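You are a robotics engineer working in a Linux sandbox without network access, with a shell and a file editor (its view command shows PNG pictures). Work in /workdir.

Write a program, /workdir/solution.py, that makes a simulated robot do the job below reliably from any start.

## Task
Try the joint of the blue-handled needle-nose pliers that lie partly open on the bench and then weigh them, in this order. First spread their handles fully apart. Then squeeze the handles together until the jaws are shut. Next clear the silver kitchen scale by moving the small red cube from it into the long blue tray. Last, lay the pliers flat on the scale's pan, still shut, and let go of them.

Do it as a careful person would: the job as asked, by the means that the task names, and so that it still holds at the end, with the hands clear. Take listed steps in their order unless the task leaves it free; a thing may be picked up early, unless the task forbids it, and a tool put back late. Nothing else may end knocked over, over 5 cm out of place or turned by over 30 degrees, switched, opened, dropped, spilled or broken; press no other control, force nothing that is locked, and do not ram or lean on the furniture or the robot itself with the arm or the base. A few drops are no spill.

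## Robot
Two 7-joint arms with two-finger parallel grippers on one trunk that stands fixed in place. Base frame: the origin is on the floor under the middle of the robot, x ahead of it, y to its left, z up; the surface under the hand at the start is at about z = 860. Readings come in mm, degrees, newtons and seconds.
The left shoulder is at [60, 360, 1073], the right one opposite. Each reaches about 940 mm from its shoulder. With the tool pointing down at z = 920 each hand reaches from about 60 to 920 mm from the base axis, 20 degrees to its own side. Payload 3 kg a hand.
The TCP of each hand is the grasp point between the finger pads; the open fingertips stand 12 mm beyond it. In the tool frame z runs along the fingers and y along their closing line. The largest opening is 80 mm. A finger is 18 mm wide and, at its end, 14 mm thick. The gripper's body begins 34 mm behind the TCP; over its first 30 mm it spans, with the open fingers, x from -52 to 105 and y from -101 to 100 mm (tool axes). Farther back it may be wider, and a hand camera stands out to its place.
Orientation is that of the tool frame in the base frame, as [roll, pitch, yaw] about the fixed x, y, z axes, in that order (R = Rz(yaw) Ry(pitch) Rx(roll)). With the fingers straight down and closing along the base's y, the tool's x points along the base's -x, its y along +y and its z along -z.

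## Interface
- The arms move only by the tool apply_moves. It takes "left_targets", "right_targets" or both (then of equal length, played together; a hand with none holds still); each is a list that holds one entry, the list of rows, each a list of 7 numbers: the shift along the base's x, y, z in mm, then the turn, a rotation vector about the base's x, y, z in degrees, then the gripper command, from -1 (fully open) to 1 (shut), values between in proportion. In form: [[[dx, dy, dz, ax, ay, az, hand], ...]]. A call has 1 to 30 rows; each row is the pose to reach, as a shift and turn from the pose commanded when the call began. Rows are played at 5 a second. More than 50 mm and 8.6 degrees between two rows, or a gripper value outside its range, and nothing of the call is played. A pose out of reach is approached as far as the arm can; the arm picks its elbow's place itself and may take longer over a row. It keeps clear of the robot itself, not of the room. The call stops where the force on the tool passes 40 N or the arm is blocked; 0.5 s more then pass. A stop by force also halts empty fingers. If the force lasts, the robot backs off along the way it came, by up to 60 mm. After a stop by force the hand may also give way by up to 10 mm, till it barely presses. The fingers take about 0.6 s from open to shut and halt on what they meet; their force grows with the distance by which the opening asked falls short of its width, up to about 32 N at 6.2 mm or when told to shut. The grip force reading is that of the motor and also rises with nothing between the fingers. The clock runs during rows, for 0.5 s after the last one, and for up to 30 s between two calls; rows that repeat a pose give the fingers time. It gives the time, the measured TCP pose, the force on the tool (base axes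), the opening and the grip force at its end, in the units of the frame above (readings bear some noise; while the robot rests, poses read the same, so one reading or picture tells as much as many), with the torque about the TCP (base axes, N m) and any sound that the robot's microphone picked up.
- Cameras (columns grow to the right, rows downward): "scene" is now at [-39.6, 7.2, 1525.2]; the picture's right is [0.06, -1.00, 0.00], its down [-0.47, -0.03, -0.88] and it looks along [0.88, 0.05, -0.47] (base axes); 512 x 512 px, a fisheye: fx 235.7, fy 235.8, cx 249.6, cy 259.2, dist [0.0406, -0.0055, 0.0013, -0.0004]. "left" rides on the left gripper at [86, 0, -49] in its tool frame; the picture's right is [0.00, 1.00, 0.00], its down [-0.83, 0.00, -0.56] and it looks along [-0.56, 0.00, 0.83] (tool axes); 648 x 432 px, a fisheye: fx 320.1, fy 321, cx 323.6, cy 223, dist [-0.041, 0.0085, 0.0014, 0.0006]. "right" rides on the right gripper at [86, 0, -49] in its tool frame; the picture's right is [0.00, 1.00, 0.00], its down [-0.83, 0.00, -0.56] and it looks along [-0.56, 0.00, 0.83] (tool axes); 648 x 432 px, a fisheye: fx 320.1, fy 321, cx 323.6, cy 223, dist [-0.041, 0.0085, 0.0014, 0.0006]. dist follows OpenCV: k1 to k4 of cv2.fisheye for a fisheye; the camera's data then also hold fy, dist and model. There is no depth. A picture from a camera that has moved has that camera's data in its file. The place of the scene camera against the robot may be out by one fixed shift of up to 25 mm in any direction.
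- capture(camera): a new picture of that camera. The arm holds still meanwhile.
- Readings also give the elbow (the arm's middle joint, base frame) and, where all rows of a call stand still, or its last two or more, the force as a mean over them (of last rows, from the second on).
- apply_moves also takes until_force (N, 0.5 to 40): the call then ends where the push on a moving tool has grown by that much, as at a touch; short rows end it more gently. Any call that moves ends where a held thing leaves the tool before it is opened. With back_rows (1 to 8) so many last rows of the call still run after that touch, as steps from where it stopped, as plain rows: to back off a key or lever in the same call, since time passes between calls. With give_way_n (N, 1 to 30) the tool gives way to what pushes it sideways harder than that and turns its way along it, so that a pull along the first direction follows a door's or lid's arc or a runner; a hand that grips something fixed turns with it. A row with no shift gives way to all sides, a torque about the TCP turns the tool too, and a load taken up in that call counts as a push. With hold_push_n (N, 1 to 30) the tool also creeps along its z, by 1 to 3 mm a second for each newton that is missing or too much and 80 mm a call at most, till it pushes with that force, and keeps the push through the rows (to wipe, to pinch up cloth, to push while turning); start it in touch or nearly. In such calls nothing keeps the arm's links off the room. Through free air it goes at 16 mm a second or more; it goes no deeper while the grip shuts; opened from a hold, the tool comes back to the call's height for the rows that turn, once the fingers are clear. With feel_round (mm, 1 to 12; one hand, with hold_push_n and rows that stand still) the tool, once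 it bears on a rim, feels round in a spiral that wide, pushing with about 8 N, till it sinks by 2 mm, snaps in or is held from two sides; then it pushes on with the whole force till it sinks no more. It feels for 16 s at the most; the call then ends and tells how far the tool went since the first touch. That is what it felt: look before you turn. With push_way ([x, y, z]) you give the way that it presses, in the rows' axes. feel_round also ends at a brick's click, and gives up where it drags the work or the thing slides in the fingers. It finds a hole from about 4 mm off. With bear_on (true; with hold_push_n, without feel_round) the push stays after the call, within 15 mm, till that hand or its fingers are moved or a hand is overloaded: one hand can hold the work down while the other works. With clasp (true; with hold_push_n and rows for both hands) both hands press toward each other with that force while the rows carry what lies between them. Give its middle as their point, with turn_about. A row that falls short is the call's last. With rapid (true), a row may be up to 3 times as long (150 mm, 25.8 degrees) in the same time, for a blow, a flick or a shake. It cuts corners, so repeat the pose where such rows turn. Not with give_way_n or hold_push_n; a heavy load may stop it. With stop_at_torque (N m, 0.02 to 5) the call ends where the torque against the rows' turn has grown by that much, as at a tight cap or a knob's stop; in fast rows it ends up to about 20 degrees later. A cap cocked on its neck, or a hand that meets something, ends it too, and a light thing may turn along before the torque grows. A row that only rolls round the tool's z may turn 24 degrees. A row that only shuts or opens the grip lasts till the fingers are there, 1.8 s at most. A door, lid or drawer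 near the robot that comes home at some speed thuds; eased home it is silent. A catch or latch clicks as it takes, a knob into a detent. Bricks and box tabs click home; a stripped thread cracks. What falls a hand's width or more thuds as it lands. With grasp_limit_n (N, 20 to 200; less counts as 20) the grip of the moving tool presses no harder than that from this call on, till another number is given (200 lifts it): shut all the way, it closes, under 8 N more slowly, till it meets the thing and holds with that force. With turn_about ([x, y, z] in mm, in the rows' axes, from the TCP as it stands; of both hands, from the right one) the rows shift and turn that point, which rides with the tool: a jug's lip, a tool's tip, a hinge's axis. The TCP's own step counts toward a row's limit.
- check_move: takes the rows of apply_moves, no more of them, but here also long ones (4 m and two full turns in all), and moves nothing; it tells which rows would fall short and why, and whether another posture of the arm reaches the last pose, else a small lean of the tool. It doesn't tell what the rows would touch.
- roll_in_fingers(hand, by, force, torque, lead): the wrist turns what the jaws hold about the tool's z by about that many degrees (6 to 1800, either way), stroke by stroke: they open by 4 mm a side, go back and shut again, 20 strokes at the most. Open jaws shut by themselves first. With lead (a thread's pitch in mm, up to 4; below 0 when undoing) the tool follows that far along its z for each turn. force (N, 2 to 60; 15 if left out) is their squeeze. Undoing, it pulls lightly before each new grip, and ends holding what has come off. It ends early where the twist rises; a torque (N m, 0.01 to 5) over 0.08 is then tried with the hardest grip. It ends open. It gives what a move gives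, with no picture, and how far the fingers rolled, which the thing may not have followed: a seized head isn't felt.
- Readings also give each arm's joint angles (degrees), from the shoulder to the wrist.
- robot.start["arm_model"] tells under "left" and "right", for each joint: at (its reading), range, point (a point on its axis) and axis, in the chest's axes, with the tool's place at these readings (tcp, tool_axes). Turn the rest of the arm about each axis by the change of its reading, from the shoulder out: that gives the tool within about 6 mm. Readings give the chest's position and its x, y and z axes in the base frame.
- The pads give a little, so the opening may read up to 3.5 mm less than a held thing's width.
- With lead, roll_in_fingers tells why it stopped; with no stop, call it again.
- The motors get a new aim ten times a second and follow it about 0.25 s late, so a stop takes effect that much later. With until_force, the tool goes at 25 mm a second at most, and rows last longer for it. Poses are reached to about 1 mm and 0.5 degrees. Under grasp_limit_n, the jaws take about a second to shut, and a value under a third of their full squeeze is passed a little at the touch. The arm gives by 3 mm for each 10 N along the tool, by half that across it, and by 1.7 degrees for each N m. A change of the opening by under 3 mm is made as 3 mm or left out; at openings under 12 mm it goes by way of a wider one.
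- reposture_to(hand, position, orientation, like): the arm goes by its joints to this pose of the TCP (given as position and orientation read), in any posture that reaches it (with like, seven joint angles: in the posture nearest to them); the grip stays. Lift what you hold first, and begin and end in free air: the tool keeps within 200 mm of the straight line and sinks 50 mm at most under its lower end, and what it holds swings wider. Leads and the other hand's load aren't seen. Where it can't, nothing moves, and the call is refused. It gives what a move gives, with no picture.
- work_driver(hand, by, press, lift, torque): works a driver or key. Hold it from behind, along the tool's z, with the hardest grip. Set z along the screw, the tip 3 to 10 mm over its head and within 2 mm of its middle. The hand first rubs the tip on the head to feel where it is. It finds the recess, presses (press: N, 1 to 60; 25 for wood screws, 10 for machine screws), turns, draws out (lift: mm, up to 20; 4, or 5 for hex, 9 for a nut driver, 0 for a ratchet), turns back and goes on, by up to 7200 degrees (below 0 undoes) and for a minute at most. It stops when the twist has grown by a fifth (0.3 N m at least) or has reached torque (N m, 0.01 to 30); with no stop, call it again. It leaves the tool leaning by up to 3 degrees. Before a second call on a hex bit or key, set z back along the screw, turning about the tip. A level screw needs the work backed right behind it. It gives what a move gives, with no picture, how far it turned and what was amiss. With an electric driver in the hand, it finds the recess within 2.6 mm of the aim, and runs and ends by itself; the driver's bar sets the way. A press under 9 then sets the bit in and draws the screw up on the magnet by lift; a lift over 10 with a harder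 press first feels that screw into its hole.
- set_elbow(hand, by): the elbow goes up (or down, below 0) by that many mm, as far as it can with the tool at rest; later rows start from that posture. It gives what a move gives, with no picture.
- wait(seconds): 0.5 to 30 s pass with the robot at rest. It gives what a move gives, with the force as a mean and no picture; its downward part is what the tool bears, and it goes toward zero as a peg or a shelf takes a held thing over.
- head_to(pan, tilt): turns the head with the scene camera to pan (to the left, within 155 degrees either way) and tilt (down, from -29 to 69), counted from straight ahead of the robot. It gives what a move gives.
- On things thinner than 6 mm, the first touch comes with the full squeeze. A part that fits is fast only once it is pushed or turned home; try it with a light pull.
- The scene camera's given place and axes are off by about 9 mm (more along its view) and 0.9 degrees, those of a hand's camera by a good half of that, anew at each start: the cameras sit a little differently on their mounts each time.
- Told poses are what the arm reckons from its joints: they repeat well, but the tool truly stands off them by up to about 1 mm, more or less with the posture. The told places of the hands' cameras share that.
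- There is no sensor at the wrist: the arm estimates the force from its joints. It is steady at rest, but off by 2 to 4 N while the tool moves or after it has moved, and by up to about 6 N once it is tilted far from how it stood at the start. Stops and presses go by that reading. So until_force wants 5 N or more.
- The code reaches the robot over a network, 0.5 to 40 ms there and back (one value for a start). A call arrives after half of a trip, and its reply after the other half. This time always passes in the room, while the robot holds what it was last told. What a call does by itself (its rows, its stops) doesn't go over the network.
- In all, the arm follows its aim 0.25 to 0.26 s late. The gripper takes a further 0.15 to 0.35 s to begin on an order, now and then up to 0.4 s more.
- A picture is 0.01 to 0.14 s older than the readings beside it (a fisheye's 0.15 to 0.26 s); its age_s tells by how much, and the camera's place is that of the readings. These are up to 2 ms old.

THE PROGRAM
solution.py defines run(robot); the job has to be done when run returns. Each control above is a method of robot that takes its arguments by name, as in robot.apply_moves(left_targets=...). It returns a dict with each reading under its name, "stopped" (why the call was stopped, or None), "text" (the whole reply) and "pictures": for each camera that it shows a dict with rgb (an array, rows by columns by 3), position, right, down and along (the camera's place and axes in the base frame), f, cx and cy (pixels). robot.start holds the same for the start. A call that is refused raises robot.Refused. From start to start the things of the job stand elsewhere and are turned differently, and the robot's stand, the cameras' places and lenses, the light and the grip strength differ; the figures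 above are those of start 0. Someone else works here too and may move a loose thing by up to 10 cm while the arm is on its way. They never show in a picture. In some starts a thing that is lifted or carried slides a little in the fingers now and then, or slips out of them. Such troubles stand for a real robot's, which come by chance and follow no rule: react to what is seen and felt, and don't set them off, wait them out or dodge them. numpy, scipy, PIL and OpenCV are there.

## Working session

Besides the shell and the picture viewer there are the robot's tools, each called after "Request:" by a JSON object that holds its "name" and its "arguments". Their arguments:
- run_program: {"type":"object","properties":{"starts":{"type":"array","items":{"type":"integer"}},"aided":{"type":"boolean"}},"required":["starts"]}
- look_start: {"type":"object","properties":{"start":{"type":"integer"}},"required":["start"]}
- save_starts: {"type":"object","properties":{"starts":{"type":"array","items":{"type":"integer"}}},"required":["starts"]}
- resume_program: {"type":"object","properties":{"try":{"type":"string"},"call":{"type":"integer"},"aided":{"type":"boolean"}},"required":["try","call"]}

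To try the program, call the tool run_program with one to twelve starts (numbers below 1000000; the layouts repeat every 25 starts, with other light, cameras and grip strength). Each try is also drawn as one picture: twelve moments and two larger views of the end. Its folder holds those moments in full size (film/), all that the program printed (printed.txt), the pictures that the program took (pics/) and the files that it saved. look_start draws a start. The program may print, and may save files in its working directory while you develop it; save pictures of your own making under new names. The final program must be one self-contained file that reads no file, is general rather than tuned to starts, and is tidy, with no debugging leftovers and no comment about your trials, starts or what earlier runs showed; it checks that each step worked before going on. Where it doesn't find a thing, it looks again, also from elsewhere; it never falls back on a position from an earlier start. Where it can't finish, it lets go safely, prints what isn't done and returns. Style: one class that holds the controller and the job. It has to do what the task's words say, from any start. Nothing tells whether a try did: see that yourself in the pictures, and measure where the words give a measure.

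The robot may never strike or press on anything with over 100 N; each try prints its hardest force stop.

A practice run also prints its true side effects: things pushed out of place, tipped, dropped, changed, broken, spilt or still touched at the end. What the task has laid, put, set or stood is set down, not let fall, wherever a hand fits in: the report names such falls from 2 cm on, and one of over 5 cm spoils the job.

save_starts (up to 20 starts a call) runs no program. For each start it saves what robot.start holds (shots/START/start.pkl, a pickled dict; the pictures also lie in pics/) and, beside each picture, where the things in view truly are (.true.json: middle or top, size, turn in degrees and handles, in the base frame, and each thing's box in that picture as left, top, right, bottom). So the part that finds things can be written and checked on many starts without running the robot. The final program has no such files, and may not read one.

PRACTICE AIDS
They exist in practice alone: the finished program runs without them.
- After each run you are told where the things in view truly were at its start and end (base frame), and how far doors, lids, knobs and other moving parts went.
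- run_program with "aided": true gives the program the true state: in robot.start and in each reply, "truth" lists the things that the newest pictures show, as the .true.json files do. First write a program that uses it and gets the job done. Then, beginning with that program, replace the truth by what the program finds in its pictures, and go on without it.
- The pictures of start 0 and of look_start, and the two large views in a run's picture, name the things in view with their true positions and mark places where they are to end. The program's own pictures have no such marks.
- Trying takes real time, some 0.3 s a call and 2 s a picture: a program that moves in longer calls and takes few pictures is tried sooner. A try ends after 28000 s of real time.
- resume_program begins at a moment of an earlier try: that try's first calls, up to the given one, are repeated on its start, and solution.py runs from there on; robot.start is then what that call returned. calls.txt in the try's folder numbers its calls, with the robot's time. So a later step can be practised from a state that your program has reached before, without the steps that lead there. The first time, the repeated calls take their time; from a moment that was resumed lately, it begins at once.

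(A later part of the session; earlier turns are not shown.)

```bash
cd /workdir; wc -l main.py; sed -n 1,400p main.py
```

```text
1028 main.py
"""Try the joint of the needle-nose pliers, clear the kitchen scale and weigh the pliers.

Lengths are in mm and angles in degrees, in the base frame.

A hand pose is [x, y, z, yaw, tilt, roll]. With tilt and roll zero the fingers point down and
the hand camera looks toward yaw; tilt leans the fingers that way, about their closing line.

A thing's pose is [x, y, z, yaw], z being the level that it rests on. The pliers' x and y are
those of the rivet, their yaw points along the handles, and a fifth entry is the joint's angle.
"""
from itertools import product
from types import SimpleNamespace

import cv2
import numpy as np
from scipy.optimize import least_squares
from scipy.spatial.transform import Rotation

# The bench and the things on it
BENCH = 860.0
SIZE = {"scale": (220.0, 170.0, 18.0), "tray": (340.0, 110.0, 25.0), "cube": (30.0, 30.0, 30.0)}
KINDS = ("scale", "tray", "pliers", "cube")
TRAY_WALL, TRAY_FLOOR = 5.0, 3.0
PAN_OFFSET, DISPLAY_OFFSET = -18.0, 82.0        # from the scale's middle, along its length
WOOD_CHROMA = (0.20, -0.33)                     # log(red / green), log(blue / green)

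# The pliers; a station is a distance from the rivet along their middle line
HANDLE_STATIONS = np.linspace(16.5, 105.0, 60)
HANDLE_BOW = np.polyval([2.380e-5, -8.767e-3, 0.9515, -9.563], HANDLE_STATIONS + 1.0)
HANDLE_RADIUS = 5.2
JAW_LENGTH = 47.0
FULLY_OPEN = 30.0
JOINT_TOLERANCE = 2.5
SPREAD_STATION, HOLD_STATION, VIEW_STATION, MIDDLE_STATION = 87.0, 68.0, 55.0, 37.0

# The robot
SIDE = {"left": 1.0, "right": -1.0}
SHOULDER = {hand: np.array([60.0, 360.0 * side, 1073.0]) for hand, side in SIDE.items()}
ARM_LENGTH, WRIST_BACK, WRIST_ASIDE = 705.0, 207.0, 88.0
WRIST_MIDDLE, WRIST_RANGE = -45.0, 140.0        # the last joint, counted from the arm's direction
POINTING_DOWN = np.diag([-1.0, 1.0, -1.0])
CAMERA_PLACE, CAMERA_AXIS = np.array([86.0, 0.0, -49.0]), np.array([-0.56, 0.0, 0.83])
LENS_ANGLE = 62.0
MAX_OPENING, FINGER_WIDTH, FINGER_THICKNESS, FINGERTIP = 80.0, 18.0, 14.0, 12.0

# The way of working
ATTEMPTS = 6
TIP_GAP, CUBE_TIP_GAP = 2.0, 7.0                # fingertips over the level that a thing rests on
APPROACH, VIEW_HEIGHT = 60.0, 100.0
LEAST_ROOM, GOOD_ROOM = 4.0, 16.0
FREE_PACE, CARRY_PACE, TOUCH_PACE = (35.0, 7.0), (12.0, 3.5), (4.0, 2.0)    # mm, degrees a row
LOOKOUTS = ((640, 0, 1200, 0), (700, 160, 1180, -25), (640, -120, 1150, -35),
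            (540, 60, 1250, 0), (640, 300, 1150, 10), (680, 40, 1080, -90))
MAP_CELL = 3.5
MAP = np.stack(np.meshgrid(np.arange(400.0, 1100.0, MAP_CELL),
                           np.arange(-700.0, 700.0, MAP_CELL), indexing="ij"), -1)


def wrap(angle):
    return (angle + 180.0) % 360.0 - 180.0


def turned(points, yaw):
    """Points of the plane, turned about the origin."""
    cos, sin = np.cos(np.radians(yaw)), np.sin(np.radians(yaw))
    return np.asarray(points, float) @ np.array([[cos, sin], [-sin, cos]])


def placed(points, pose):
    """Points of a thing's own plane in the base frame."""
    return pose[:2] + turned(points, pose[3])


def at_height(points, z):
    return np.concatenate([points, np.full(points.shape[:-1] + (1,), float(z))], -1)


def raised(pose, by):
    return pose + np.array([0.0, 0.0, by, 0.0, 0.0, 0.0])


def lattice(*axes):
    return np.array(list(product(*axes)), float)


def rotation(pose):
    lean = Rotation.from_euler("xyz", [pose[5], -pose[4], pose[3]], degrees=True)
    return lean.as_matrix() @ POINTING_DOWN


def handle_line(joint, side=1.0):
    """The middle line of one handle in the pliers' own plane."""
    return turned(np.column_stack([HANDLE_STATIONS, side * HANDLE_BOW]), side * joint / 2)


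def handle_span(joint, station):
    """Inner and outer width of the handles, as fingers at that station meet them."""
    line = handle_line(joint)
    edges = station + np.array([-0.5, 0.5]) * FINGER_WIDTH
    middle = np.interp(edges, *line.T)
    slope = np.interp(edges, line[:, 0], np.gradient(line[:, 1], line[:, 0]))
    half = HANDLE_RADIUS * np.hypot(1.0, slope)
    return 2 * np.min(middle - half), 2 * np.max(middle + half)


def coloured_part(kind, pose):
    """Points that cover the part of a thing by whose colour it is found."""
    if kind == "pliers":
        return placed(np.vstack([handle_line(pose[4], 1.0), handle_line(pose[4], -1.0)]), pose)
    return placed(lattice(*(np.arange(3.0 - side / 2, side / 2 - 2.0, 6.0)
                            for side in SIZE[kind][:2])), pose)


def coloured_height(kind):
    return HANDLE_RADIUS if kind == "pliers" else SIZE[kind][2]


def footprint(kind, pose):
    """Points that cover the ground that a thing takes up."""
    if kind != "pliers":
        return coloured_part(kind, pose)
    jaws = lattice(np.linspace(-JAW_LENGTH, 10.0, 6), (-7.0, 7.0))
    handles = [handle_line(pose[4], side)[2::3] + [2.0, side * HANDLE_RADIUS] for side in (1, -1)]
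    return placed(np.vstack([jaws] + handles), pose)


def bounding_box(kind, pose):
    """A box is (pose of its middle, half its length and width, height of its top)."""
    if kind == "pliers":
        half = np.array([80.0, 28.0 + 0.85 * pose[4]])
        return np.r_[placed([32.0, 0.0], pose), pose[2:4]], half, pose[2] + 12.0
    return pose, np.array(SIZE[kind][:2]) / 2, pose[2] + SIZE[kind][2]


def plane_distance(points, box):
    """How far points lie beside a box, seen from above; negative within it."""
    pose, half, _ = box
    excess = np.abs(turned(points[..., :2] - pose[:2], -pose[3])) - half
    return np.linalg.norm(np.maximum(excess, 0.0), axis=-1) + np.minimum(excess.max(-1), 0.0)


def clearance(points, boxes):
    return min(np.hypot(np.maximum(plane_distance(points, box), 0.0),
                        np.maximum(points[:, 2] - box[2], 0.0)).min() for box in boxes)


def fingertip_points(opening):
    across = np.outer([1.0, -1.0], opening / 2 + np.array([0.0, 0.5, 1.0]) * FINGER_THICKNESS)
    return lattice((-FINGER_WIDTH / 2, 0.0, FINGER_WIDTH / 2), across.ravel(), (FINGERTIP,))


BODY_POINTS = np.vstack([lattice((-22.0, 0.0, 22.0), np.linspace(-102.0, 102.0, 15), (-34.0,)),
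                         lattice((93.0,), (-22.0, 0.0, 22.0), (-47.0,)),
                         lattice((74.0, 112.0), (-22.0, 0.0, 22.0), (-62.0,))])


def hand_points(pose, opening):
    """Points on the underside of the fingers, the hand's body and its camera."""
    backs = [(x, side * (opening / 2 + out), z)
             for x, side, (out, z) in product((-10.0, 10.0), (1, -1), ((15.0, -2.0), (21.0, -13.0)))]
    return pose[:3] + np.vstack([fingertip_points(opening), backs, BODY_POINTS]) @ rotation(pose).T


def finger_pose(point, level, yaw, tilt, roll, opening):
    """The hand pose with the pads over a point and the fingers' lowest corner at a level."""
    pose = np.array([0.0, 0.0, 0.0, yaw, tilt, roll])
    axes = rotation(pose)
    pose[:2] = point - 6.0 * axes[:2, 2]
    pose[2] = level - (fingertip_points(opening) @ axes[2]).min()
    return pose


def carried(hand_pose, thing, goal):
    """Where the hand that holds a thing is when the thing is at its goal."""
    turn = goal[3] - thing[3]
    return np.r_[goal[:2] + turned(hand_pose[:2] - thing[:2], turn),
                 hand_pose[2] + goal[2] - thing[2], hand_pose[3] + turn, hand_pose[4:]]


def bearing(hand, point):
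    x, y = point[:2] - SHOULDER[hand][:2]
    return np.degrees(np.arctan2(y, x))


def unwound(hand, pose):
    """The pose with its yaw counted within the turning range of the wrist."""
    middle = bearing(hand, pose) + SIDE[hand] * WRIST_MIDDLE
    return np.r_[pose[:3], middle + wrap(pose[3] - middle), pose[4:]]


def spare_reach(hand, pose):
    """How far the arm is from being stretched."""
    axis = rotation(pose)[:, 2]
    arm = pose[:3] - WRIST_BACK * axis - SHOULDER[hand]
    along = arm @ axis
    return ARM_LENGTH - np.hypot(along, np.linalg.norm(arm - along * axis) - WRIST_ASIDE)


def wrist_allows(hand, pose):
    return abs(wrap(pose[3] - bearing(hand, pose) - SIDE[hand] * WRIST_MIDDLE)) <= WRIST_RANGE


def within_reach(hand, pose):
    """The pose, drawn toward the shoulder as far as it is out of reach."""
    pose = np.array(pose, float)
    for _ in range(2):
        pose[:2] += turned([min(spare_reach(hand, pose), 0.0), 0.0], bearing(hand, pose))
    return pose


def leaning_out(hand, point, yaw, tilt):
    """The tilt with the sign that points the fingers away from the shoulder."""
    return tilt if abs(wrap(yaw - bearing(hand, point))) < 90.0 else -tilt


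def lens_rays(picture):
    """Unit rays of all pixels in the camera's frame."""
    height, width = picture["rgb"].shape[:2]
    pixels = np.stack(np.meshgrid(np.arange(width), np.arange(height)), -1).astype(float)
    matrix = np.array([[picture["f"], 0, picture["cx"]], [0, picture["fy"], picture["cy"]], [0, 0, 1]])
    flat = cv2.fisheye.undistortPoints(pixels.reshape(-1, 1, 2), matrix, np.asarray(picture["dist"], float))
    rays = at_height(flat.reshape(height, width, 2), 1.0)
    return rays / np.linalg.norm(rays, axis=-1, keepdims=True)


def lens_pixels(picture, points):
    """Pixels of points given in the camera's frame."""
    radius = np.hypot(points[..., 0], points[..., 1]) + 1e-9
    angle = np.arctan2(radius, points[..., 2])
    spread = angle * np.polyval([*picture["dist"][::-1], 1.0], angle ** 2) / radius
    return (picture["cx"] + picture["f"] * spread * points[..., 0],
            picture["cy"] + picture["fy"] * spread * points[..., 1])


def hidden_by_hand(tool_rays, opening):
    """Which rays from the hand camera may end on the fingers or the hand's body."""
    run = CAMERA_PLACE[0] / np.maximum(-tool_rays[..., 0], 1e-6)
    across, depth = np.abs(run * tool_rays[..., 1]), CAMERA_PLACE[2] + run * tool_rays[..., 2]
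    outer = opening / 2 + 27.0 + np.clip(8.0 - depth, 0.0, 22.0)
    return (depth < -18.0) | ((depth < 27.0) & (across > 0.45 * opening - 7.0) & (across < outer))


def colour_evidence(rgb, usable):
    """For each kind and pixel: 1 where it has that colour, -1 where not, 0 where it can't tell."""
    image = cv2.GaussianBlur(rgb.astype(np.float32), (0, 0), 0.8) + 1.0
    red, green, blue = np.moveaxis(image, -1, 0)
    wood = usable & (red > 1.03 * green) & (blue < 0.9 * green) & (green > 40) & (red < 250)
    daylight = 130.0
    if wood.sum() > 2000:
        red = red * np.exp(WOOD_CHROMA[0]) / np.median(red[wood] / green[wood])
        blue = blue * np.exp(WOOD_CHROMA[1]) / np.median(blue[wood] / green[wood])
        daylight = np.median(green[wood])
    warm, cool = np.log((red + 5) / (green + 5)), np.log((blue + 5) / (green + 5))
    colour = {"pliers": (cool + 0.6 * warm > 0.14) & (cool > 0.1) & (warm < 0.3),
              "cube": (warm > 0.55) & (cool > -0.5),
              "tray": (warm < -0.25) & (cool > -0.12) & (cool + 0.6 * warm < 0.0),
              "scale": (np.abs(warm) < 0.25) & (cool > -0.19) & (cool + 0.6 * warm <= 0.14),
              "wood": (np.abs(warm - 0.17) < 0.25) & (cool < -0.17) & (cool > -0.6)}
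    brightness = np.max([red, green, blue], axis=0)
    on_top = cv2.dilate((colour["pliers"] | colour["cube"]).astype(np.uint8), np.ones((5, 5))) > 0
    unclear = {"pliers": brightness < 12,
               "cube": (brightness < 0.25 * daylight) & ~colour["cube"],
               "tray": on_top & ~colour["tray"],
               "scale": on_top | (colour["scale"] & (green < 0.62 * daylight)),
               "wood": brightness < 12}
    return {kind: np.where(usable & ~unclear[kind], 2 * mask - 1, 0).astype(np.int8)
            for kind, mask in colour.items()}


def colour_edges(evidence):
    """Rows and columns of the outline of a colour, where both of its sides are seen."""
    mask = cv2.medianBlur((evidence > 0).astype(np.uint8), 3)
    outlines, _ = cv2.findContours(mask, cv2.RETR_EXTERNAL, cv2.CHAIN_APPROX_NONE)
    pixels = np.vstack([np.zeros((0, 2), int)] + [line[:, 0] for line in outlines if len(line) > 20])
    unclear = cv2.dilate((evidence == 0).astype(np.uint8), np.ones((5, 5)), borderValue=1)
    pixels = pixels[unclear[pixels[:, 1], pixels[:, 0]] == 0]
    return pixels[:, 1], pixels[:, 0]


def silhouette_distance(kind, pose, eye, rays):
    """How far rays from the eye pass outside a thing's coloured part; negative through it."""
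    if kind == "pliers":
        line = at_height(coloured_part(kind, pose), pose[2] + HANDLE_RADIUS) - eye
        squares = (line ** 2).sum(1) - (rays @ line.T) ** 2
        return np.sqrt(np.maximum(squares.min(1), 0.0)) - HANDLE_RADIUS
    box = bounding_box(kind, pose)
    drop = eye[2] - box[2]
    hits = eye[:2] + rays[:, :2] * drop / np.maximum(-rays[:, 2:], 0.05)
    if kind == "scale":
        return plane_distance(hits, (pose, box[1] - 15.0, box[2])) - 15.0
    top = placed(lattice((-1, 1), (-1, 1)) * box[1], pose)
    corners = np.vstack([top, eye[:2] + (top - eye[:2]) * drop / (eye[2] - pose[2])])
    hull = corners[cv2.convexHull(corners.astype(np.float32), returnPoints=False).ravel()]
    normals = turned(np.roll(hull, -1, axis=0) - hull, -90.0)
    normals /= np.linalg.norm(normals, axis=1, keepdims=True)
    return (hits @ normals.T - (hull * normals).sum(1)).max(1)


class PliersJob:
    """Finds the things with the hand cameras, moves the arms and does the job."""

    def __init__(self, robot):
        self.robot = robot
        self.readings = dict(robot.start)
        self.hand = None
        self.grip = {hand: self.readings[hand + "_opening"] for hand in SIDE}
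        self.rays = {hand: lens_rays(robot.start["pictures"][hand]) for hand in SIDE}
        self.mount = {hand: np.zeros(6) for hand in SIDE}
        self.calibrated = set()
        self.things = {}
        self.overview = None
        self.bench = BENCH
        self.holding = False
        self.hindered = False

    # ------------------------------------------------------------------ the job

    def run(self):
        steps = [("spread the handles fully apart", self.spread_handles),
                 ("squeeze the handles shut", self.squeeze_handles),
                 ("move the cube into the tray", self.clear_scale),
                 ("lay the shut pliers on the pan", self.weigh_pliers),
                 ("leave the cube in the tray and the pliers on the pan", self.check_result)]
        try:
            self.use("left")
            while steps:
                name, attempt = steps[0]
                if not any(attempt() for _ in range(ATTEMPTS)):
                    raise RuntimeError("no attempt worked")
                print("Done:", name)
                steps.pop(0)
        except (RuntimeError, self.robot.Refused) as error:
            print(f"Stopping ({error}). Not done: " + "; ".join(name for name, _ in steps))
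            self.let_go()

    def spread_handles(self):
        """Put the shut fingers between the handles and open them until the joint stops."""
        plan = self.prepare_pliers(self.spread_plans)
        if plan is None:
            return False
        self.travel(raised(plan.grasp, APPROACH), opening=0.0)
        if not self.land(plan.grasp):
            return self.back_off()
        at_stop = handle_span(FULLY_OPEN, SPREAD_STATION - 4.0)[0] - 2 * FINGER_THICKNESS
        for opening in np.arange(at_stop, MAX_OPENING, 6.0):
            self.set_opening(opening)
            if at_stop - 4.0 < self.opening() < opening - 2.0:
                break
        self.set_opening(24.0)
        self.rise()
        self.look_at("pliers")
        return self.things["pliers"][4] > FULLY_OPEN - JOINT_TOLERANCE

    def squeeze_handles(self):
        """Shut the fingers round the handles, as far from the rivet as they fit."""
        plan = self.prepare_pliers(self.squeeze_plans)
        if plan is None or not self.take(plan):
            return False
        self.release(plan.width + 16.0)
        self.look_at("pliers")
        return self.things["pliers"][4] < JOINT_TOLERANCE

    def clear_scale(self):
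        if not self.cube_in_tray():
            plan = self.approach("cube", self.cube_plans)
            if plan is None:
                self.survey()
                return False
            self.transfer(plan, "cube", onto="tray")
            self.look_at("cube")
        return self.cube_in_tray()

    def weigh_pliers(self):
        if not self.pliers_on_pan():
            plan = self.prepare_pliers(self.weighing_plans)
            if plan is None:
                return False
            self.transfer(plan, "pliers", onto="scale")
            self.look_at("pliers")
        return self.pliers_on_pan()

    def check_result(self):
        """Look at everything from above with the hands clear, and mend what is amiss."""
        self.survey()
        if self.cube_in_tray() and self.pliers_on_pan(JOINT_TOLERANCE + 2.0):
            return True
        if self.clear_scale():
            self.look_at("pliers")
            self.weigh_pliers()
        return False

    def cube_in_tray(self):
        return plane_distance(self.things["cube"], self.box("tray")) < -(TRAY_WALL + 12.0)

    def pliers_on_pan(self, joint_limit=JOINT_TOLERANCE):
        pliers, scale = self.things["pliers"], self.things["scale"]
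        off_middle = placed([MIDDLE_STATION, 0.0], pliers) - placed([PAN_OFFSET, 0.0], scale)
        return (np.linalg.norm(off_middle) < 20.0 and pliers[4] < joint_limit
                and plane_distance(footprint("pliers", pliers), self.box("scale")).max() < 3.0)
```

```bash
cd /workdir; sed -n 400,800p main.py
```

```text
    def prepare_pliers(self, planner):
        """Get a plan for the left hand; where the pliers lie badly for it, move them first."""
        if not self.things:
            self.survey()
        self.calibrate()
        plan = None if self.hindered else self.approach("pliers", planner)
        if plan is None:
            self.hindered = False
            self.move_pliers_aside()
            plan = self.approach("pliers", planner)
        return plan

    def move_pliers_aside(self):
        """Take the pliers by one handle, which leaves the joint be, to where there is room."""
        for hand in SIDE:
            if next(self.relocation_plans(hand), None) is None:
                continue
            self.use(hand)
            self.calibrate()
            plan = self.approach("pliers", self.relocation_plans)
            if plan is not None:
                self.transfer(plan, "pliers")
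                break
        self.use("left")
        self.look_at("pliers")

    # ----------------------------------------------------------------- planning

    def box(self, kind):
        return bounding_box(kind, self.things[kind])

    def obstacles(self, besides):
        """Boxes for all things but one; the tray counts as its four walls."""
        tray, half, top = self.box("tray")
        boxes = [self.box(kind) for kind in KINDS if kind not in (besides, "tray")]
        for way in np.array([[1, 0], [-1, 0], [0, 1], [0, -1]]):
            middle = placed(way * (half - TRAY_WALL / 2), tray)
            boxes.append((np.r_[middle, tray[2:]], np.where(way, TRAY_WALL / 2, half), top))
        return boxes

    def level_under(self, point):
        if "scale" in self.things and plane_distance(point, self.box("scale")) < 0.0:
            return self.bench + SIZE["scale"][2]
        if "tray" in self.things and plane_distance(point, self.box("tray")) < 0.0:
            return self.bench + TRAY_FLOOR
        return self.bench

    def room(self, hand, pose, opening, boxes):
        """The least margin that a hand pose leaves, to the things and to the arm's reach."""
        reach = min(spare_reach(hand, pose), spare_reach(hand, raised(pose, APPROACH)) + LEAST_ROOM)
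        if reach < 0.0 or not wrist_allows(hand, pose):
            return -1.0
        points = hand_points(pose, opening)
        return min(reach, clearance(points, boxes), points[-len(BODY_POINTS):, 2].min() - self.bench - 12.0)

    def plan(self, cost, room, grasp, opening, width=None, goal=None, release=None):
        """A way of taking a thing; lean, turning and tight margins make it dearer."""
        turn = unwound(self.hand, grasp)[3] - self.pose()[3]
        cost += abs(grasp[4]) + 2.0 * abs(grasp[5]) + 0.06 * abs(turn) + 2.0 * max(GOOD_ROOM - room, 0.0)
        return SimpleNamespace(cost=cost, grasp=grasp, opening=opening, width=width, goal=goal, release=release)

    def grasps_across(self, hand, pliers, station, opening, tilts=(0, 8, 16), least=LEAST_ROOM):
        """Hand poses, with their room, that close across the pliers' middle line."""
        point = placed([station, 0.0], pliers)
        level = max(self.level_under(point), pliers[2] - 5.0) + TIP_GAP
        boxes = self.obstacles("pliers")
        for yaw, tilt in product((pliers[3], pliers[3] + 180.0), tilts):
            grasp = finger_pose(point, level, yaw, leaning_out(hand, point, yaw, tilt), 0.0, opening)
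            room = self.room(hand, grasp, opening, boxes)
            if room >= least:
                yield grasp, room

    def squeeze_station(self, joint):
        stations = np.arange(HOLD_STATION, 26.0, -2.0)
        return next((s for s in stations if handle_span(joint, s)[1] < MAX_OPENING - 10.0), stations[-1])

    def has_room_to_work(self, pliers, least):
        """Whether the left hand can spread, squeeze and take the pliers where they lie."""
        spread = np.r_[placed([4.0, 0.0], pliers), pliers[2:4], FULLY_OPEN]
        swept = np.vstack([footprint("pliers", pliers), footprint("pliers", spread)])
        if min(plane_distance(swept, self.box(kind)).min() for kind in SIZE) < least:
            return False
        needs = ((SPREAD_STATION, 56.0), (self.squeeze_station(FULLY_OPEN) + 4.0, MAX_OPENING),
                 (HOLD_STATION, MAX_OPENING))
        return all(next(self.grasps_across("left", pliers, station, opening, least=least), None)
                   for station, opening in needs)

    def spread_plans(self, hand):
        pliers = self.things["pliers"]
        if self.has_room_to_work(pliers, LEAST_ROOM):
            for grasp, room in self.grasps_across(hand, pliers, SPREAD_STATION, 56.0):
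                yield self.plan(0.0, room, grasp, 0.0)

    def squeeze_plans(self, hand):
        pliers = self.things["pliers"]
        station = self.squeeze_station(pliers[4])
        for grasp, room in self.grasps_across(hand, pliers, station, MAX_OPENING, least=2.0):
            yield self.plan(0.0, room, grasp, MAX_OPENING, handle_span(0.0, station)[1])

    def weighing_plans(self, hand):
        """The shut pliers fit within the pan along its diagonals."""
        pliers, scale = self.things["pliers"], self.things["scale"]
        station = self.squeeze_station(pliers[4])
        width = handle_span(0.0, station)[1]
        boxes = [self.box("cube"), self.box("tray")]
        pan = placed([PAN_OFFSET, 0.0], scale)
        for opening in (MAX_OPENING, handle_span(pliers[4], station)[1] + 10.0):
            opening = min(opening, MAX_OPENING)
            for grasp, room in self.grasps_across(hand, pliers, station, opening, (0, 8, 16, 24), 2.0):
                for angle in range(0, 360, 45):
                    yaw = scale[3] + angle
                    goal = np.r_[pan - turned([MIDDLE_STATION, 0.0], yaw), self.box("scale")[2], yaw, 0.0]
                    release = carried(grasp, pliers, goal)
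                    room_there = self.room(hand, release, width + 14.0, boxes)
                    turn = unwound(hand, release)[3] - unwound(hand, grasp)[3]
                    cost = 0.1 * abs(turn) + (0.0 if angle % 90 else 40.0) + MAX_OPENING - opening
                    if room_there >= LEAST_ROOM:
                        yield self.plan(cost, min(room, room_there), grasp, opening, width, goal, release)

    def cube_plans(self, hand):
        cube, tray = self.things["cube"], self.things["tray"]
        width, boxes = SIZE["cube"][0], self.obstacles("cube")
        for face, tilt, opening in product(range(0, 360, 90), (0, 10, 20, 30, 40), (58.0, 44.0)):
            yaw = cube[3] + face
            tilts = (0,) if tilt == 0 else (tilt, -tilt)
            for lean in tilts:
                grasp = finger_pose(cube[:2], cube[2] + CUBE_TIP_GAP, yaw, lean, 0.0, opening)
                room = self.room(hand, grasp, opening, boxes)
                if room < 2.0:
                    continue
                for along, turn in product((0, 30, -30, 60, -60, 90, -90, 120, -120), range(-150, 180, 30)):
                    goal = np.r_[placed([along, 0.0], tray), tray[2] + TRAY_FLOOR, cube[3] + turn]
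                    release = carried(grasp, cube, goal)
                    room_there = self.room(hand, release, width + 12.0, boxes)
                    swing = unwound(hand, release)[3] - unwound(hand, grasp)[3]
                    cost = 0.003 * along ** 2 + 0.1 * abs(swing) + 58.0 - opening
                    if room_there >= LEAST_ROOM:
                        yield self.plan(cost, min(room, room_there), grasp, opening, width, goal, release)

    def free_sites(self):
        """Places on the free bench where the pliers can be worked on, the nearest first."""
        pliers = self.things["pliers"]
        free = self.free_bench()
        middle = placed([VIEW_STATION, 0.0], pliers)
        changes = lattice(range(-204, 205, 12), range(-204, 205, 12), range(-90, 91, 15))
        effort = np.hypot(changes[:, 0], changes[:, 1]) + 1.2 * np.abs(changes[:, 2])
        changes = changes[np.argsort(effort)][np.sort(effort) > 10.0]
        for least in (GOOD_ROOM, 2 * LEAST_ROOM):
            for dx, dy, turn in changes:
                yaw = pliers[3] + turn
                site = np.r_[middle + [dx, dy] - turned([VIEW_STATION, 0.0], yaw), self.bench, yaw, pliers[4]]
                ground = footprint("pliers", np.r_[site[:4], FULLY_OPEN])
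                cells = np.clip(np.rint((ground - MAP[0, 0]) / MAP_CELL).astype(int), 0, np.array(free.shape) - 1)
                if free[cells[:, 0], cells[:, 1]].min() >= least and self.has_room_to_work(site, least):
                    yield site

    def relocation_plans(self, hand):
        pliers, boxes, opening = self.things["pliers"], self.obstacles("pliers"), 27.0
        grasps = []
        for side, index in product((1.0, -1.0), (32, 42, 50)):
            before, point, after = placed(handle_line(pliers[4], side)[index - 1:index + 2], pliers)
            heading = np.degrees(np.arctan2(*(after - before)[::-1]))
            level = max(self.level_under(point), pliers[2] - 5.0) + TIP_GAP - 1.0
            for yaw, tilt, roll in product((heading, heading + 180.0), (0, 10, 20, 30), (0, 6, -6)):
                grasp = finger_pose(point, level, yaw, leaning_out(hand, point, yaw, tilt), roll, opening)
                room = self.room(hand, grasp, opening, boxes)
                if room >= LEAST_ROOM:
                    grasps.append((0.2 * index, grasp, room))
        for site in self.free_sites() if grasps else ():
            plans = []
            for cost, grasp, room in grasps:
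                release = carried(grasp, pliers, site)
                room_there = self.room(hand, release, opening, boxes)
                if room_there >= LEAST_ROOM:
                    plans.append(self.plan(cost, min(room, room_there), grasp, opening,
                                           2 * HANDLE_RADIUS, site, release))
            if plans:
                yield from plans
                return

    def best_plan(self, planner):
        """The cheapest plan whose poses the arm agrees to."""
        for plan in sorted(planner(self.hand), key=lambda plan: plan.cost)[:12]:
            poses = [raised(plan.grasp, APPROACH), plan.grasp]
            if plan.release is not None:
                poses.append(plan.release)
            rows = self.rows(self.path(poses, (250.0, 40.0)))
            reply = self.robot.check_move(**{self.hand + "_targets": [rows]})
            if not any("fall short" in key for key in reply):
                return plan
        return None

    def approach(self, kind, planner):
        """Look at a thing from where a plan would take it, and return a plan made from that look."""
        for _ in range(3):
            plan = self.best_plan(planner)
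            if plan is None:
                return None
            expected = self.things[kind]
            self.look_at(kind, plan.grasp)
            if np.linalg.norm(self.things[kind][:2] - expected[:2]) < 15.0:
                break
        return self.best_plan(planner)

    def carrying_lift(self, plan, kind):
        """The lift at which the hand and its load just pass over everything on their way."""
        thing, boxes = self.things[kind], self.obstacles(kind)
        held = np.vstack([hand_points(plan.grasp, plan.width), at_height(footprint(kind, thing), thing[2])])
        lift = max(plan.goal[2] - thing[2], 0.0) + 8.0
        for pose in self.path([np.r_[plan.release[:2], plan.grasp[2], plan.release[3:]]], CARRY_PACE):
            points = pose[:2] + turned(held[:, :2] - plan.grasp[:2], pose[3] - plan.grasp[3])
            for box in boxes:
                over = plane_distance(points, box) < 6.0
                if over.any():
                    lift = max(lift, box[2] + 10.0 - held[over, 2].min())
        return lift

    # ----------------------------------------------------------------- handling

    def take(self, plan):
        """Go down round a thing and shut the fingers; true if they hold it as planned."""
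        self.travel(raised(plan.grasp, APPROACH), opening=plan.opening)
        if self.lower(plan.grasp, 8.0) > 3.0:
            return self.back_off()
        self.set_opening(plan.width, gently=True)
        self.set_opening(0.0)
        self.holding = abs(self.opening() - plan.width) < 6.0
        if not self.holding:
            self.release(plan.opening)
        return self.holding

    def transfer(self, plan, kind, onto=None):
        """Carry a thing low over the bench to its goal; put it back if the goal has gone."""
        if not self.take(plan):
            return
        start, width = self.things[kind], self.opening()
        height = plan.grasp[2] + self.carrying_lift(plan, kind)
        over_start, over_goal = (raised(pose, height - pose[2]) for pose in (plan.grasp, plan.release))
        release, goal = plan.release, plan.goal
        arrived = self.move([over_start, over_goal], CARRY_PACE) and self.opening() > width - 6.0
        if arrived and onto and not self.still_there(onto):
            release, goal = plan.grasp, start
            arrived = self.move([over_start], CARRY_PACE)
        if self.opening() > width - 6.0:
            if not arrived:
                release = raised(self.pose(), plan.grasp[2] - start[2] + self.bench - self.pose()[2])
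            self.lower(raised(release, -2.5), 6.0)
            self.release(max(width + 13.0, 26.0))
        else:
            self.holding = False
            self.rise()
        if arrived:
            self.things[kind] = goal
        if goal is start or not arrived:
            self.survey()

    def release(self, opening):
        self.set_opening(min(opening, MAX_OPENING), gently=True)
        self.holding = False
        self.rise()

    def lower(self, pose, force):
        """Go down to a pose or until something is in the way; return the height that is left."""
        left = self.pose()[2] - pose[2]
        for _ in range(3):
            before = left
            self.move([pose], TOUCH_PACE, until_force=force)
            left = self.pose()[2] - pose[2]
            if not self.readings["stopped"] or left < 4.0 or before - left < 2.0:
                break
        return left

    def land(self, pose):
        """Feel for the bench under a pose and take up the pose over it; false if something is there."""
        depth = TIP_GAP + 7.0
        error = self.lower(raised(pose, -depth), 6.0) - depth + TIP_GAP
        if abs(error) > 5.0:
            return False
        self.bench += error
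        for thing in self.things.values():
            thing[2] += error
        return self.move([raised(pose, error)], TOUCH_PACE)

    def back_off(self):
        """Leave after meeting something unforeseen; a second time, the pliers are moved aside."""
        self.rise()
        self.survey()
        return False

    def let_go(self):
        """Set down whatever is held and lift the hand clear."""
        try:
            if self.holding:
                self.lower(raised(self.pose(), self.bench - self.pose()[2]), 6.0)
                self.release(self.opening() + 14.0)
            self.rise()
        except self.robot.Refused as error:
            print("The hand could not be withdrawn:", error)

    # ------------------------------------------------------------------- motion

    def use(self, hand):
        """Park the other arm at its side and work with this one."""
        if hand != self.hand:
            self.hand = "right" if hand == "left" else "left"
            self.travel(np.array([450.0, 440.0 * SIDE[self.hand], 1200.0, 0.0, 0.0, 0.0]))
            self.hand = hand

    def pose(self):
        axes = Rotation.from_euler("xyz", self.readings[self.hand + "_orientation"], degrees=True)
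        roll, pitch, yaw = Rotation.from_matrix(axes.as_matrix() @ POINTING_DOWN).as_euler("xyz", degrees=True)
        return unwound(self.hand, np.r_[self.readings[self.hand + "_position"], yaw, -pitch, roll])

    def opening(self):
        return self.readings[self.hand + "_opening"]

    def path(self, waypoints, pace):
        """Poses from the present one through the waypoints, one for each row."""
        poses, start = [], self.pose()
        for goal in waypoints:
            goal = unwound(self.hand, goal)
            change = goal - start
            count = int(max(np.linalg.norm(change[:3]) / pace[0], np.linalg.norm(change[3:]) / pace[1])) + 1
            poses += [within_reach(self.hand, start + change * (k + 1) / count) for k in range(count)]
            start = goal
        return poses

    def rows(self, poses, openings=None):
        """Rows of a call that begins at the present pose."""
        start, rows, turn = self.pose(), [], np.zeros(3)
        for pose, opening in zip(poses, openings or [self.grip[self.hand]] * len(poses)):
            short = Rotation.from_matrix(rotation(pose) @ rotation(start).T).as_rotvec(degrees=True)
            long = short * (1.0 - 360.0 / max(np.linalg.norm(short), 1e-9))
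            turn = short if np.linalg.norm(short - turn) <= np.linalg.norm(long - turn) else long
            command = np.clip(1.0 - 2.0 * opening / MAX_OPENING, -1.0, 1.0)
            rows.append([float(value) for value in (*(pose[:3] - start[:3]), *turn, command)])
        return rows

    def play(self, poses, openings=None, **options):
        rows = self.rows(poses, openings)
        self.readings.update(self.robot.apply_moves(**{self.hand + "_targets": [rows]}, **options))
        return not self.readings["stopped"]

    def move(self, waypoints, pace, **options):
        """Move through the waypoints; true if the hand got to the last one."""
        poses = self.path(waypoints, pace)
        poses.append(poses[-1])
        for first in range(0, len(poses), 30):
            if not self.play(poses[first:first + 30], **options):
                return False
        miss = self.pose() - poses[-1]
        return np.linalg.norm(miss[:3]) < 5.0 and np.abs(wrap(miss[3:])).max() < 3.0

    def travel(self, goal, opening=None):
        """Go to a pose in free air, over the top of the things."""
        if opening is not None:
            self.grip[self.hand] = opening
        start = self.pose()
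        waypoints = [goal]
        if np.linalg.norm((goal - start)[:2]) > 80.0 or abs(wrap(goal[3] - start[3])) > 20.0:
            height = self.bench + VIEW_HEIGHT
            waypoints = [raised(pose, height - pose[2]) for pose in (start, goal) if pose[2] < height - 5.0] + [goal]
        if not (self.move(waypoints, FREE_PACE) or self.move([goal], CARRY_PACE, until_force=15.0)):
            raise RuntimeError("the arm did not get where it was sent")
        if opening is not None and abs(self.opening() - opening) > 2.0:
            self.set_opening(opening)

    def rise(self):
        self.move([raised(self.pose(), 20.0), raised(self.pose(), APPROACH + 10.0)], CARRY_PACE)

    def set_opening(self, opening, gently=False):
        count = int(abs(opening - self.opening()) / 4.0) + 1 if gently else 1
        openings = [*np.linspace(self.opening(), opening, count + 1)[1:], opening, opening]
        self.grip[self.hand] = opening
        self.play([self.pose()] * len(openings), openings)

    # ------------------------------------------------------------------ looking

    def survey(self):
        """Find all things from above, going on to other lookouts while one is missing."""
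        missing = list(KINDS)
        for number, lookout in enumerate(LOOKOUTS):
            x, y, z, yaw = lookout
            side = SIDE[self.hand]
            self.travel(np.array([x, side * y, z, side * yaw, 0.0, 0.0]), opening=MAX_OPENING)
            view = self.capture()
            if number == 0:
                self.overview = view
            missing = [kind for kind in missing if not self.locate(view, kind, search=True)]
            if not missing:
                return
        raise RuntimeError("not found: " + ", ".join(missing))

    def viewpoint(self, kind, yaw, tilt):
        """The pose from which the hand camera looks at a thing from close by."""
        thing = self.things[kind]
        point = np.r_[placed([VIEW_STATION if kind == "pliers" else 0.0, 0.0], thing), thing[2]]
        pose = np.array([0.0, 0.0, thing[2] + VIEW_HEIGHT, yaw, np.clip(tilt, -24.0, 8.0), 0.0])
        eye, sight = rotation(pose) @ CAMERA_PLACE, rotation(pose) @ CAMERA_AXIS
        pose[:2] = (point - eye + sight * (VIEW_HEIGHT + eye[2]) / sight[2])[:2]
```

```bash
cd /workdir; cat dev/offline.py dev/vis.py dev/mont.py; ls . dev shots shots/0 shots/0/pics runs; cat shots/0/pics/000_left.true.json
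```

```text
import sys,pickle,json,time; sys.path.insert(0,'.')
from main import *
np.set_printoptions(precision=1,suppress=True,linewidth=200)
def truth(s):
    th={}
    for c in ['scene','right','left']:
        for t in json.load(open(f'shots/{s}/pics/000_{c}.true.json'))['things']:
            if 'top' not in t: th[t['name']]=t
    return conv(th)
def conv(th):
    h=th['pliers handle']
    T={'pliers':np.r_[h['pivot'][:2],h['pivot'][2]-5,th['needle-nose pliers']['yaw']-h['now']/2,h['now']]}
    for k,n,o in[('scale','kitchen scale',-90),('tray','parts tray',0),('cube','test cube',0)]:
        T[k]=np.r_[th[n]['centre'][:2],th[n]['foot_top_z'][0],th[n]['yaw']+o]
    return T
def err(k,a,b):
    d=a-b; p={'tray':180,'cube':90}.get(k,360); d[3]=(d[3]+p/2)%p-p/2; return d
class R: pass
if __name__=='__main__':
  for s in range(20):
    r=R(); r.start=pickle.load(open(f'shots/{s}/start.pkl','rb')); T=truth(s)
    j=PliersJob(r); j.hand='left'; t=time.time()
    v=j.view_of(r.start['pictures']['left']); o=[]
    for k in KINDS:
        ok=j.locate(v,k,search=True)
        o.append(f"{k} {err(k,j.things[k],T[k])} %.2f/%.2f"%j.agreement(v,k,j.things[k]) if ok else f'{k} NO %.2f/%.2f'%j.agreement(v,k,T[k]))
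    print(s,' | '.join(o),'%.1fs'%(time.time()-t))
import numpy as np, cv2, json
from PIL import Image
def load(f):
    d=json.load(open(f[:-4]+'.json')); d={k:(np.array(v) if isinstance(v,list) else v) for k,v in d.items()}
    d['rgb']=np.array(Image.open(f).convert('RGB')); return d
def project(c,P):
    d=P-c['position']; x=d@c['right']; y=d@c['down']; z=d@c['along']
    r=np.hypot(x,y)+1e-9; th=np.arctan2(r,z); k=c['dist']; t2=th*th
    td=th*(1+t2*(k[0]+t2*(k[1]+t2*(k[2]+t2*k[3]))))
    return np.stack([c['cx']+c['f']*td*x/r, c['cy']+c['fy']*td*y/r],-1)
def top(c,ctr,yaw,z,w,h,res):
    a=np.radians(yaw); u=np.array([np.cos(a),np.sin(a),0]); v=np.array([np.sin(a),-np.cos(a),0])
    X,Y=np.meshgrid(np.arange(-w/2,w/2,res),np.arange(-h/2,h/2,res))
    P=np.array([ctr[0],ctr[1],z])+X[...,None]*u+Y[...,None]*v
    uv=project(c,P).astype(np.float32)
    return cv2.remap(c['rgb'],uv[...,0],uv[...,1],cv2.INTER_CUBIC)
import sys,glob
from PIL import Image
d=sys.argv[1]; pat=sys.argv[2] if len(sys.argv)>2 else '*left.png'
fs=sorted(glob.glob(f'{d}/pics/{pat}'))
if len(sys.argv)>3: fs=eval('fs['+sys.argv[3]+']')
w,h=486,324; n=4
im=Image.new('RGB',(w*n,h*((len(fs)+n-1)//n)))
from PIL import ImageDraw
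for i,f in enumerate(fs):
    a=Image.open(f).resize((w,h),Image.LANCZOS); ImageDraw.Draw(a).text((3,3),f.split('/')[-1],fill=(255,255,0)); im.paste(a,((i%n)*w,(i//n)*h))
im.save('/tmp/a.png')
.:
dev
main.py
pics
runs
shots
solution.py
start0
summ.py

dev:
base.py
colors.py
mont.py
offline.py
shape.py
vis.py

runs:
002_start0
003_start0
004_start0

shots:
0
1
10
11
12
13
14
15
16
17
18
19
2
3
4
5
6
7
8
9

shots/0:
pics
start.pkl

shots/0/pics:
000_left.json
000_left.png
000_left.true.json
000_right.json
000_right.png
000_right.true.json
000_scene.json
000_scene.png
000_scene.true.json
{"time_s": 0.0, "things": [{"name": "pliers handle", "centre": [715.0, 46.0, 865.0], "moves": "turns", "axis": [0.0, 0.0, -1.0], "pivot": [760.0, 46.0, 865.0], "now": 11.6, "shut_open": [0.0, 30.0], "box": [136, 198, 185, 292]}, {"name": "test cube", "centre": [712.0, 270.0, 893.0], "size": [30.0, 30.0, 30.0], "yaw": 34.0, "tilt": 0, "foot_top_z": [878.0, 908.0], "box": [304, 236, 341, 278]}, {"name": "parts tray", "top": [720.0, -115.0, 863.0], "size": [330.0, 100.0], "yaw": 180.0}, {"name": "needle-nose pliers", "centre": [736.0, 21.0, 865.0], "size": [162.0, 38.0, 15.0], "yaw": -152.0, "tilt": 0, "foot_top_z": [858.0, 873.0], "box": [109, 216, 191, 290]}, {"name": "kitchen scale pan", "top": [700.0, 212.0, 878.0], "size": [146.0, 140.0], "yaw": 180.0}, {"name": "kitchen scale tare button", "centre": [645.0, 316.0, 879.0], "handles": [[645.0, 316.0, 881.0]], "moves": "slides", "axis": [0.0, 0.0, -1.0], "now": -0.0, "shut_open": [0.0, 2.0], "box": [356, 192, 373, 207]}, {"name": "kitchen scale", "centre": [700.0, 230.0, 869.0], "size": [170.0, 220.0, 18.0], "yaw": 180.0, "tilt": 0, "foot_top_z": [860.0, 878.0], "box": [190, 173, 388, 290]}, {"name": "parts tray", "centre": [720.0, -115.0,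 872.0], "size": [340.0, 110.0, 25.0], "yaw": 180.0, "tilt": 0, "foot_top_z": [860.0, 885.0], "box": [19, 124, 143, 326]}, {"name": "failed print", "centre": [830.0, -281.0, 871.0], "size": [43.0, 43.0, 24.0], "yaw": 180.0, "tilt": 0, "foot_top_z": [859.0, 883.0], "box": [43, 273, 64, 297]}, {"name": "dryer dial", "centre": [891.0, -200.0, 887.0], "handles": [[889.0, -200.0, 887.0]], "moves": "turns", "axis": [1.0, 0.0, 0.0], "pivot": [899.0, -200.0, 887.0], "now": -50.0, "shut_open": [-50.0, 50.0], "box": [77, 308, 94, 327]}, {"name": "hex driver", "centre": [829.0, 430.0, 866.0], "size": [12.0, 12.0, 140.0], "yaw": 180.0, "tilt": 90, "foot_top_z": [858.0, 874.0], "box": [384, 295, 470, 310]}, {"name": "fresh desiccant sachet", "centre": [830.0, -390.0, 868.0], "corners": [[835.0, -422.0, 868.0], [854.0, -369.0, 868.0], [825.0, -358.0, 868.0], [805.0, -412.0, 868.0]], "top_z": 876.0, "box": [15, 268, 38, 292]}, {"name": "failed print", "centre": [850.0, 0.0, 871.0], "size": [43.0, 42.0, 23.0], "yaw": 180.0, "tilt": 0, "foot_top_z": [859.0, 882.0], "box": [145, 296, 169, 319]}, {"name": "dryer start button", "centre": [919.0, -370.0, 912.0], "handles": [[919.0, -370.0, 915.0]], "moves": "slides", "axis": [0.0, 0.0, -1.0], "now": -0.0, "shut_open": [0.0, 3.0], "box": [37, 318, 45, 326]}, {"name": "exhaust switch", "centre": [637.0, -629.0, 1174.0], "handles": [[637.0, -625.0, 1173.0]], "moves": "turns", "axis": [1.0, 0.0, 0.0], "pivot": [637.0, -632.0, 1175.0], "now": -12.0, "shut_open": [-12.0, 12.0]}]}
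```

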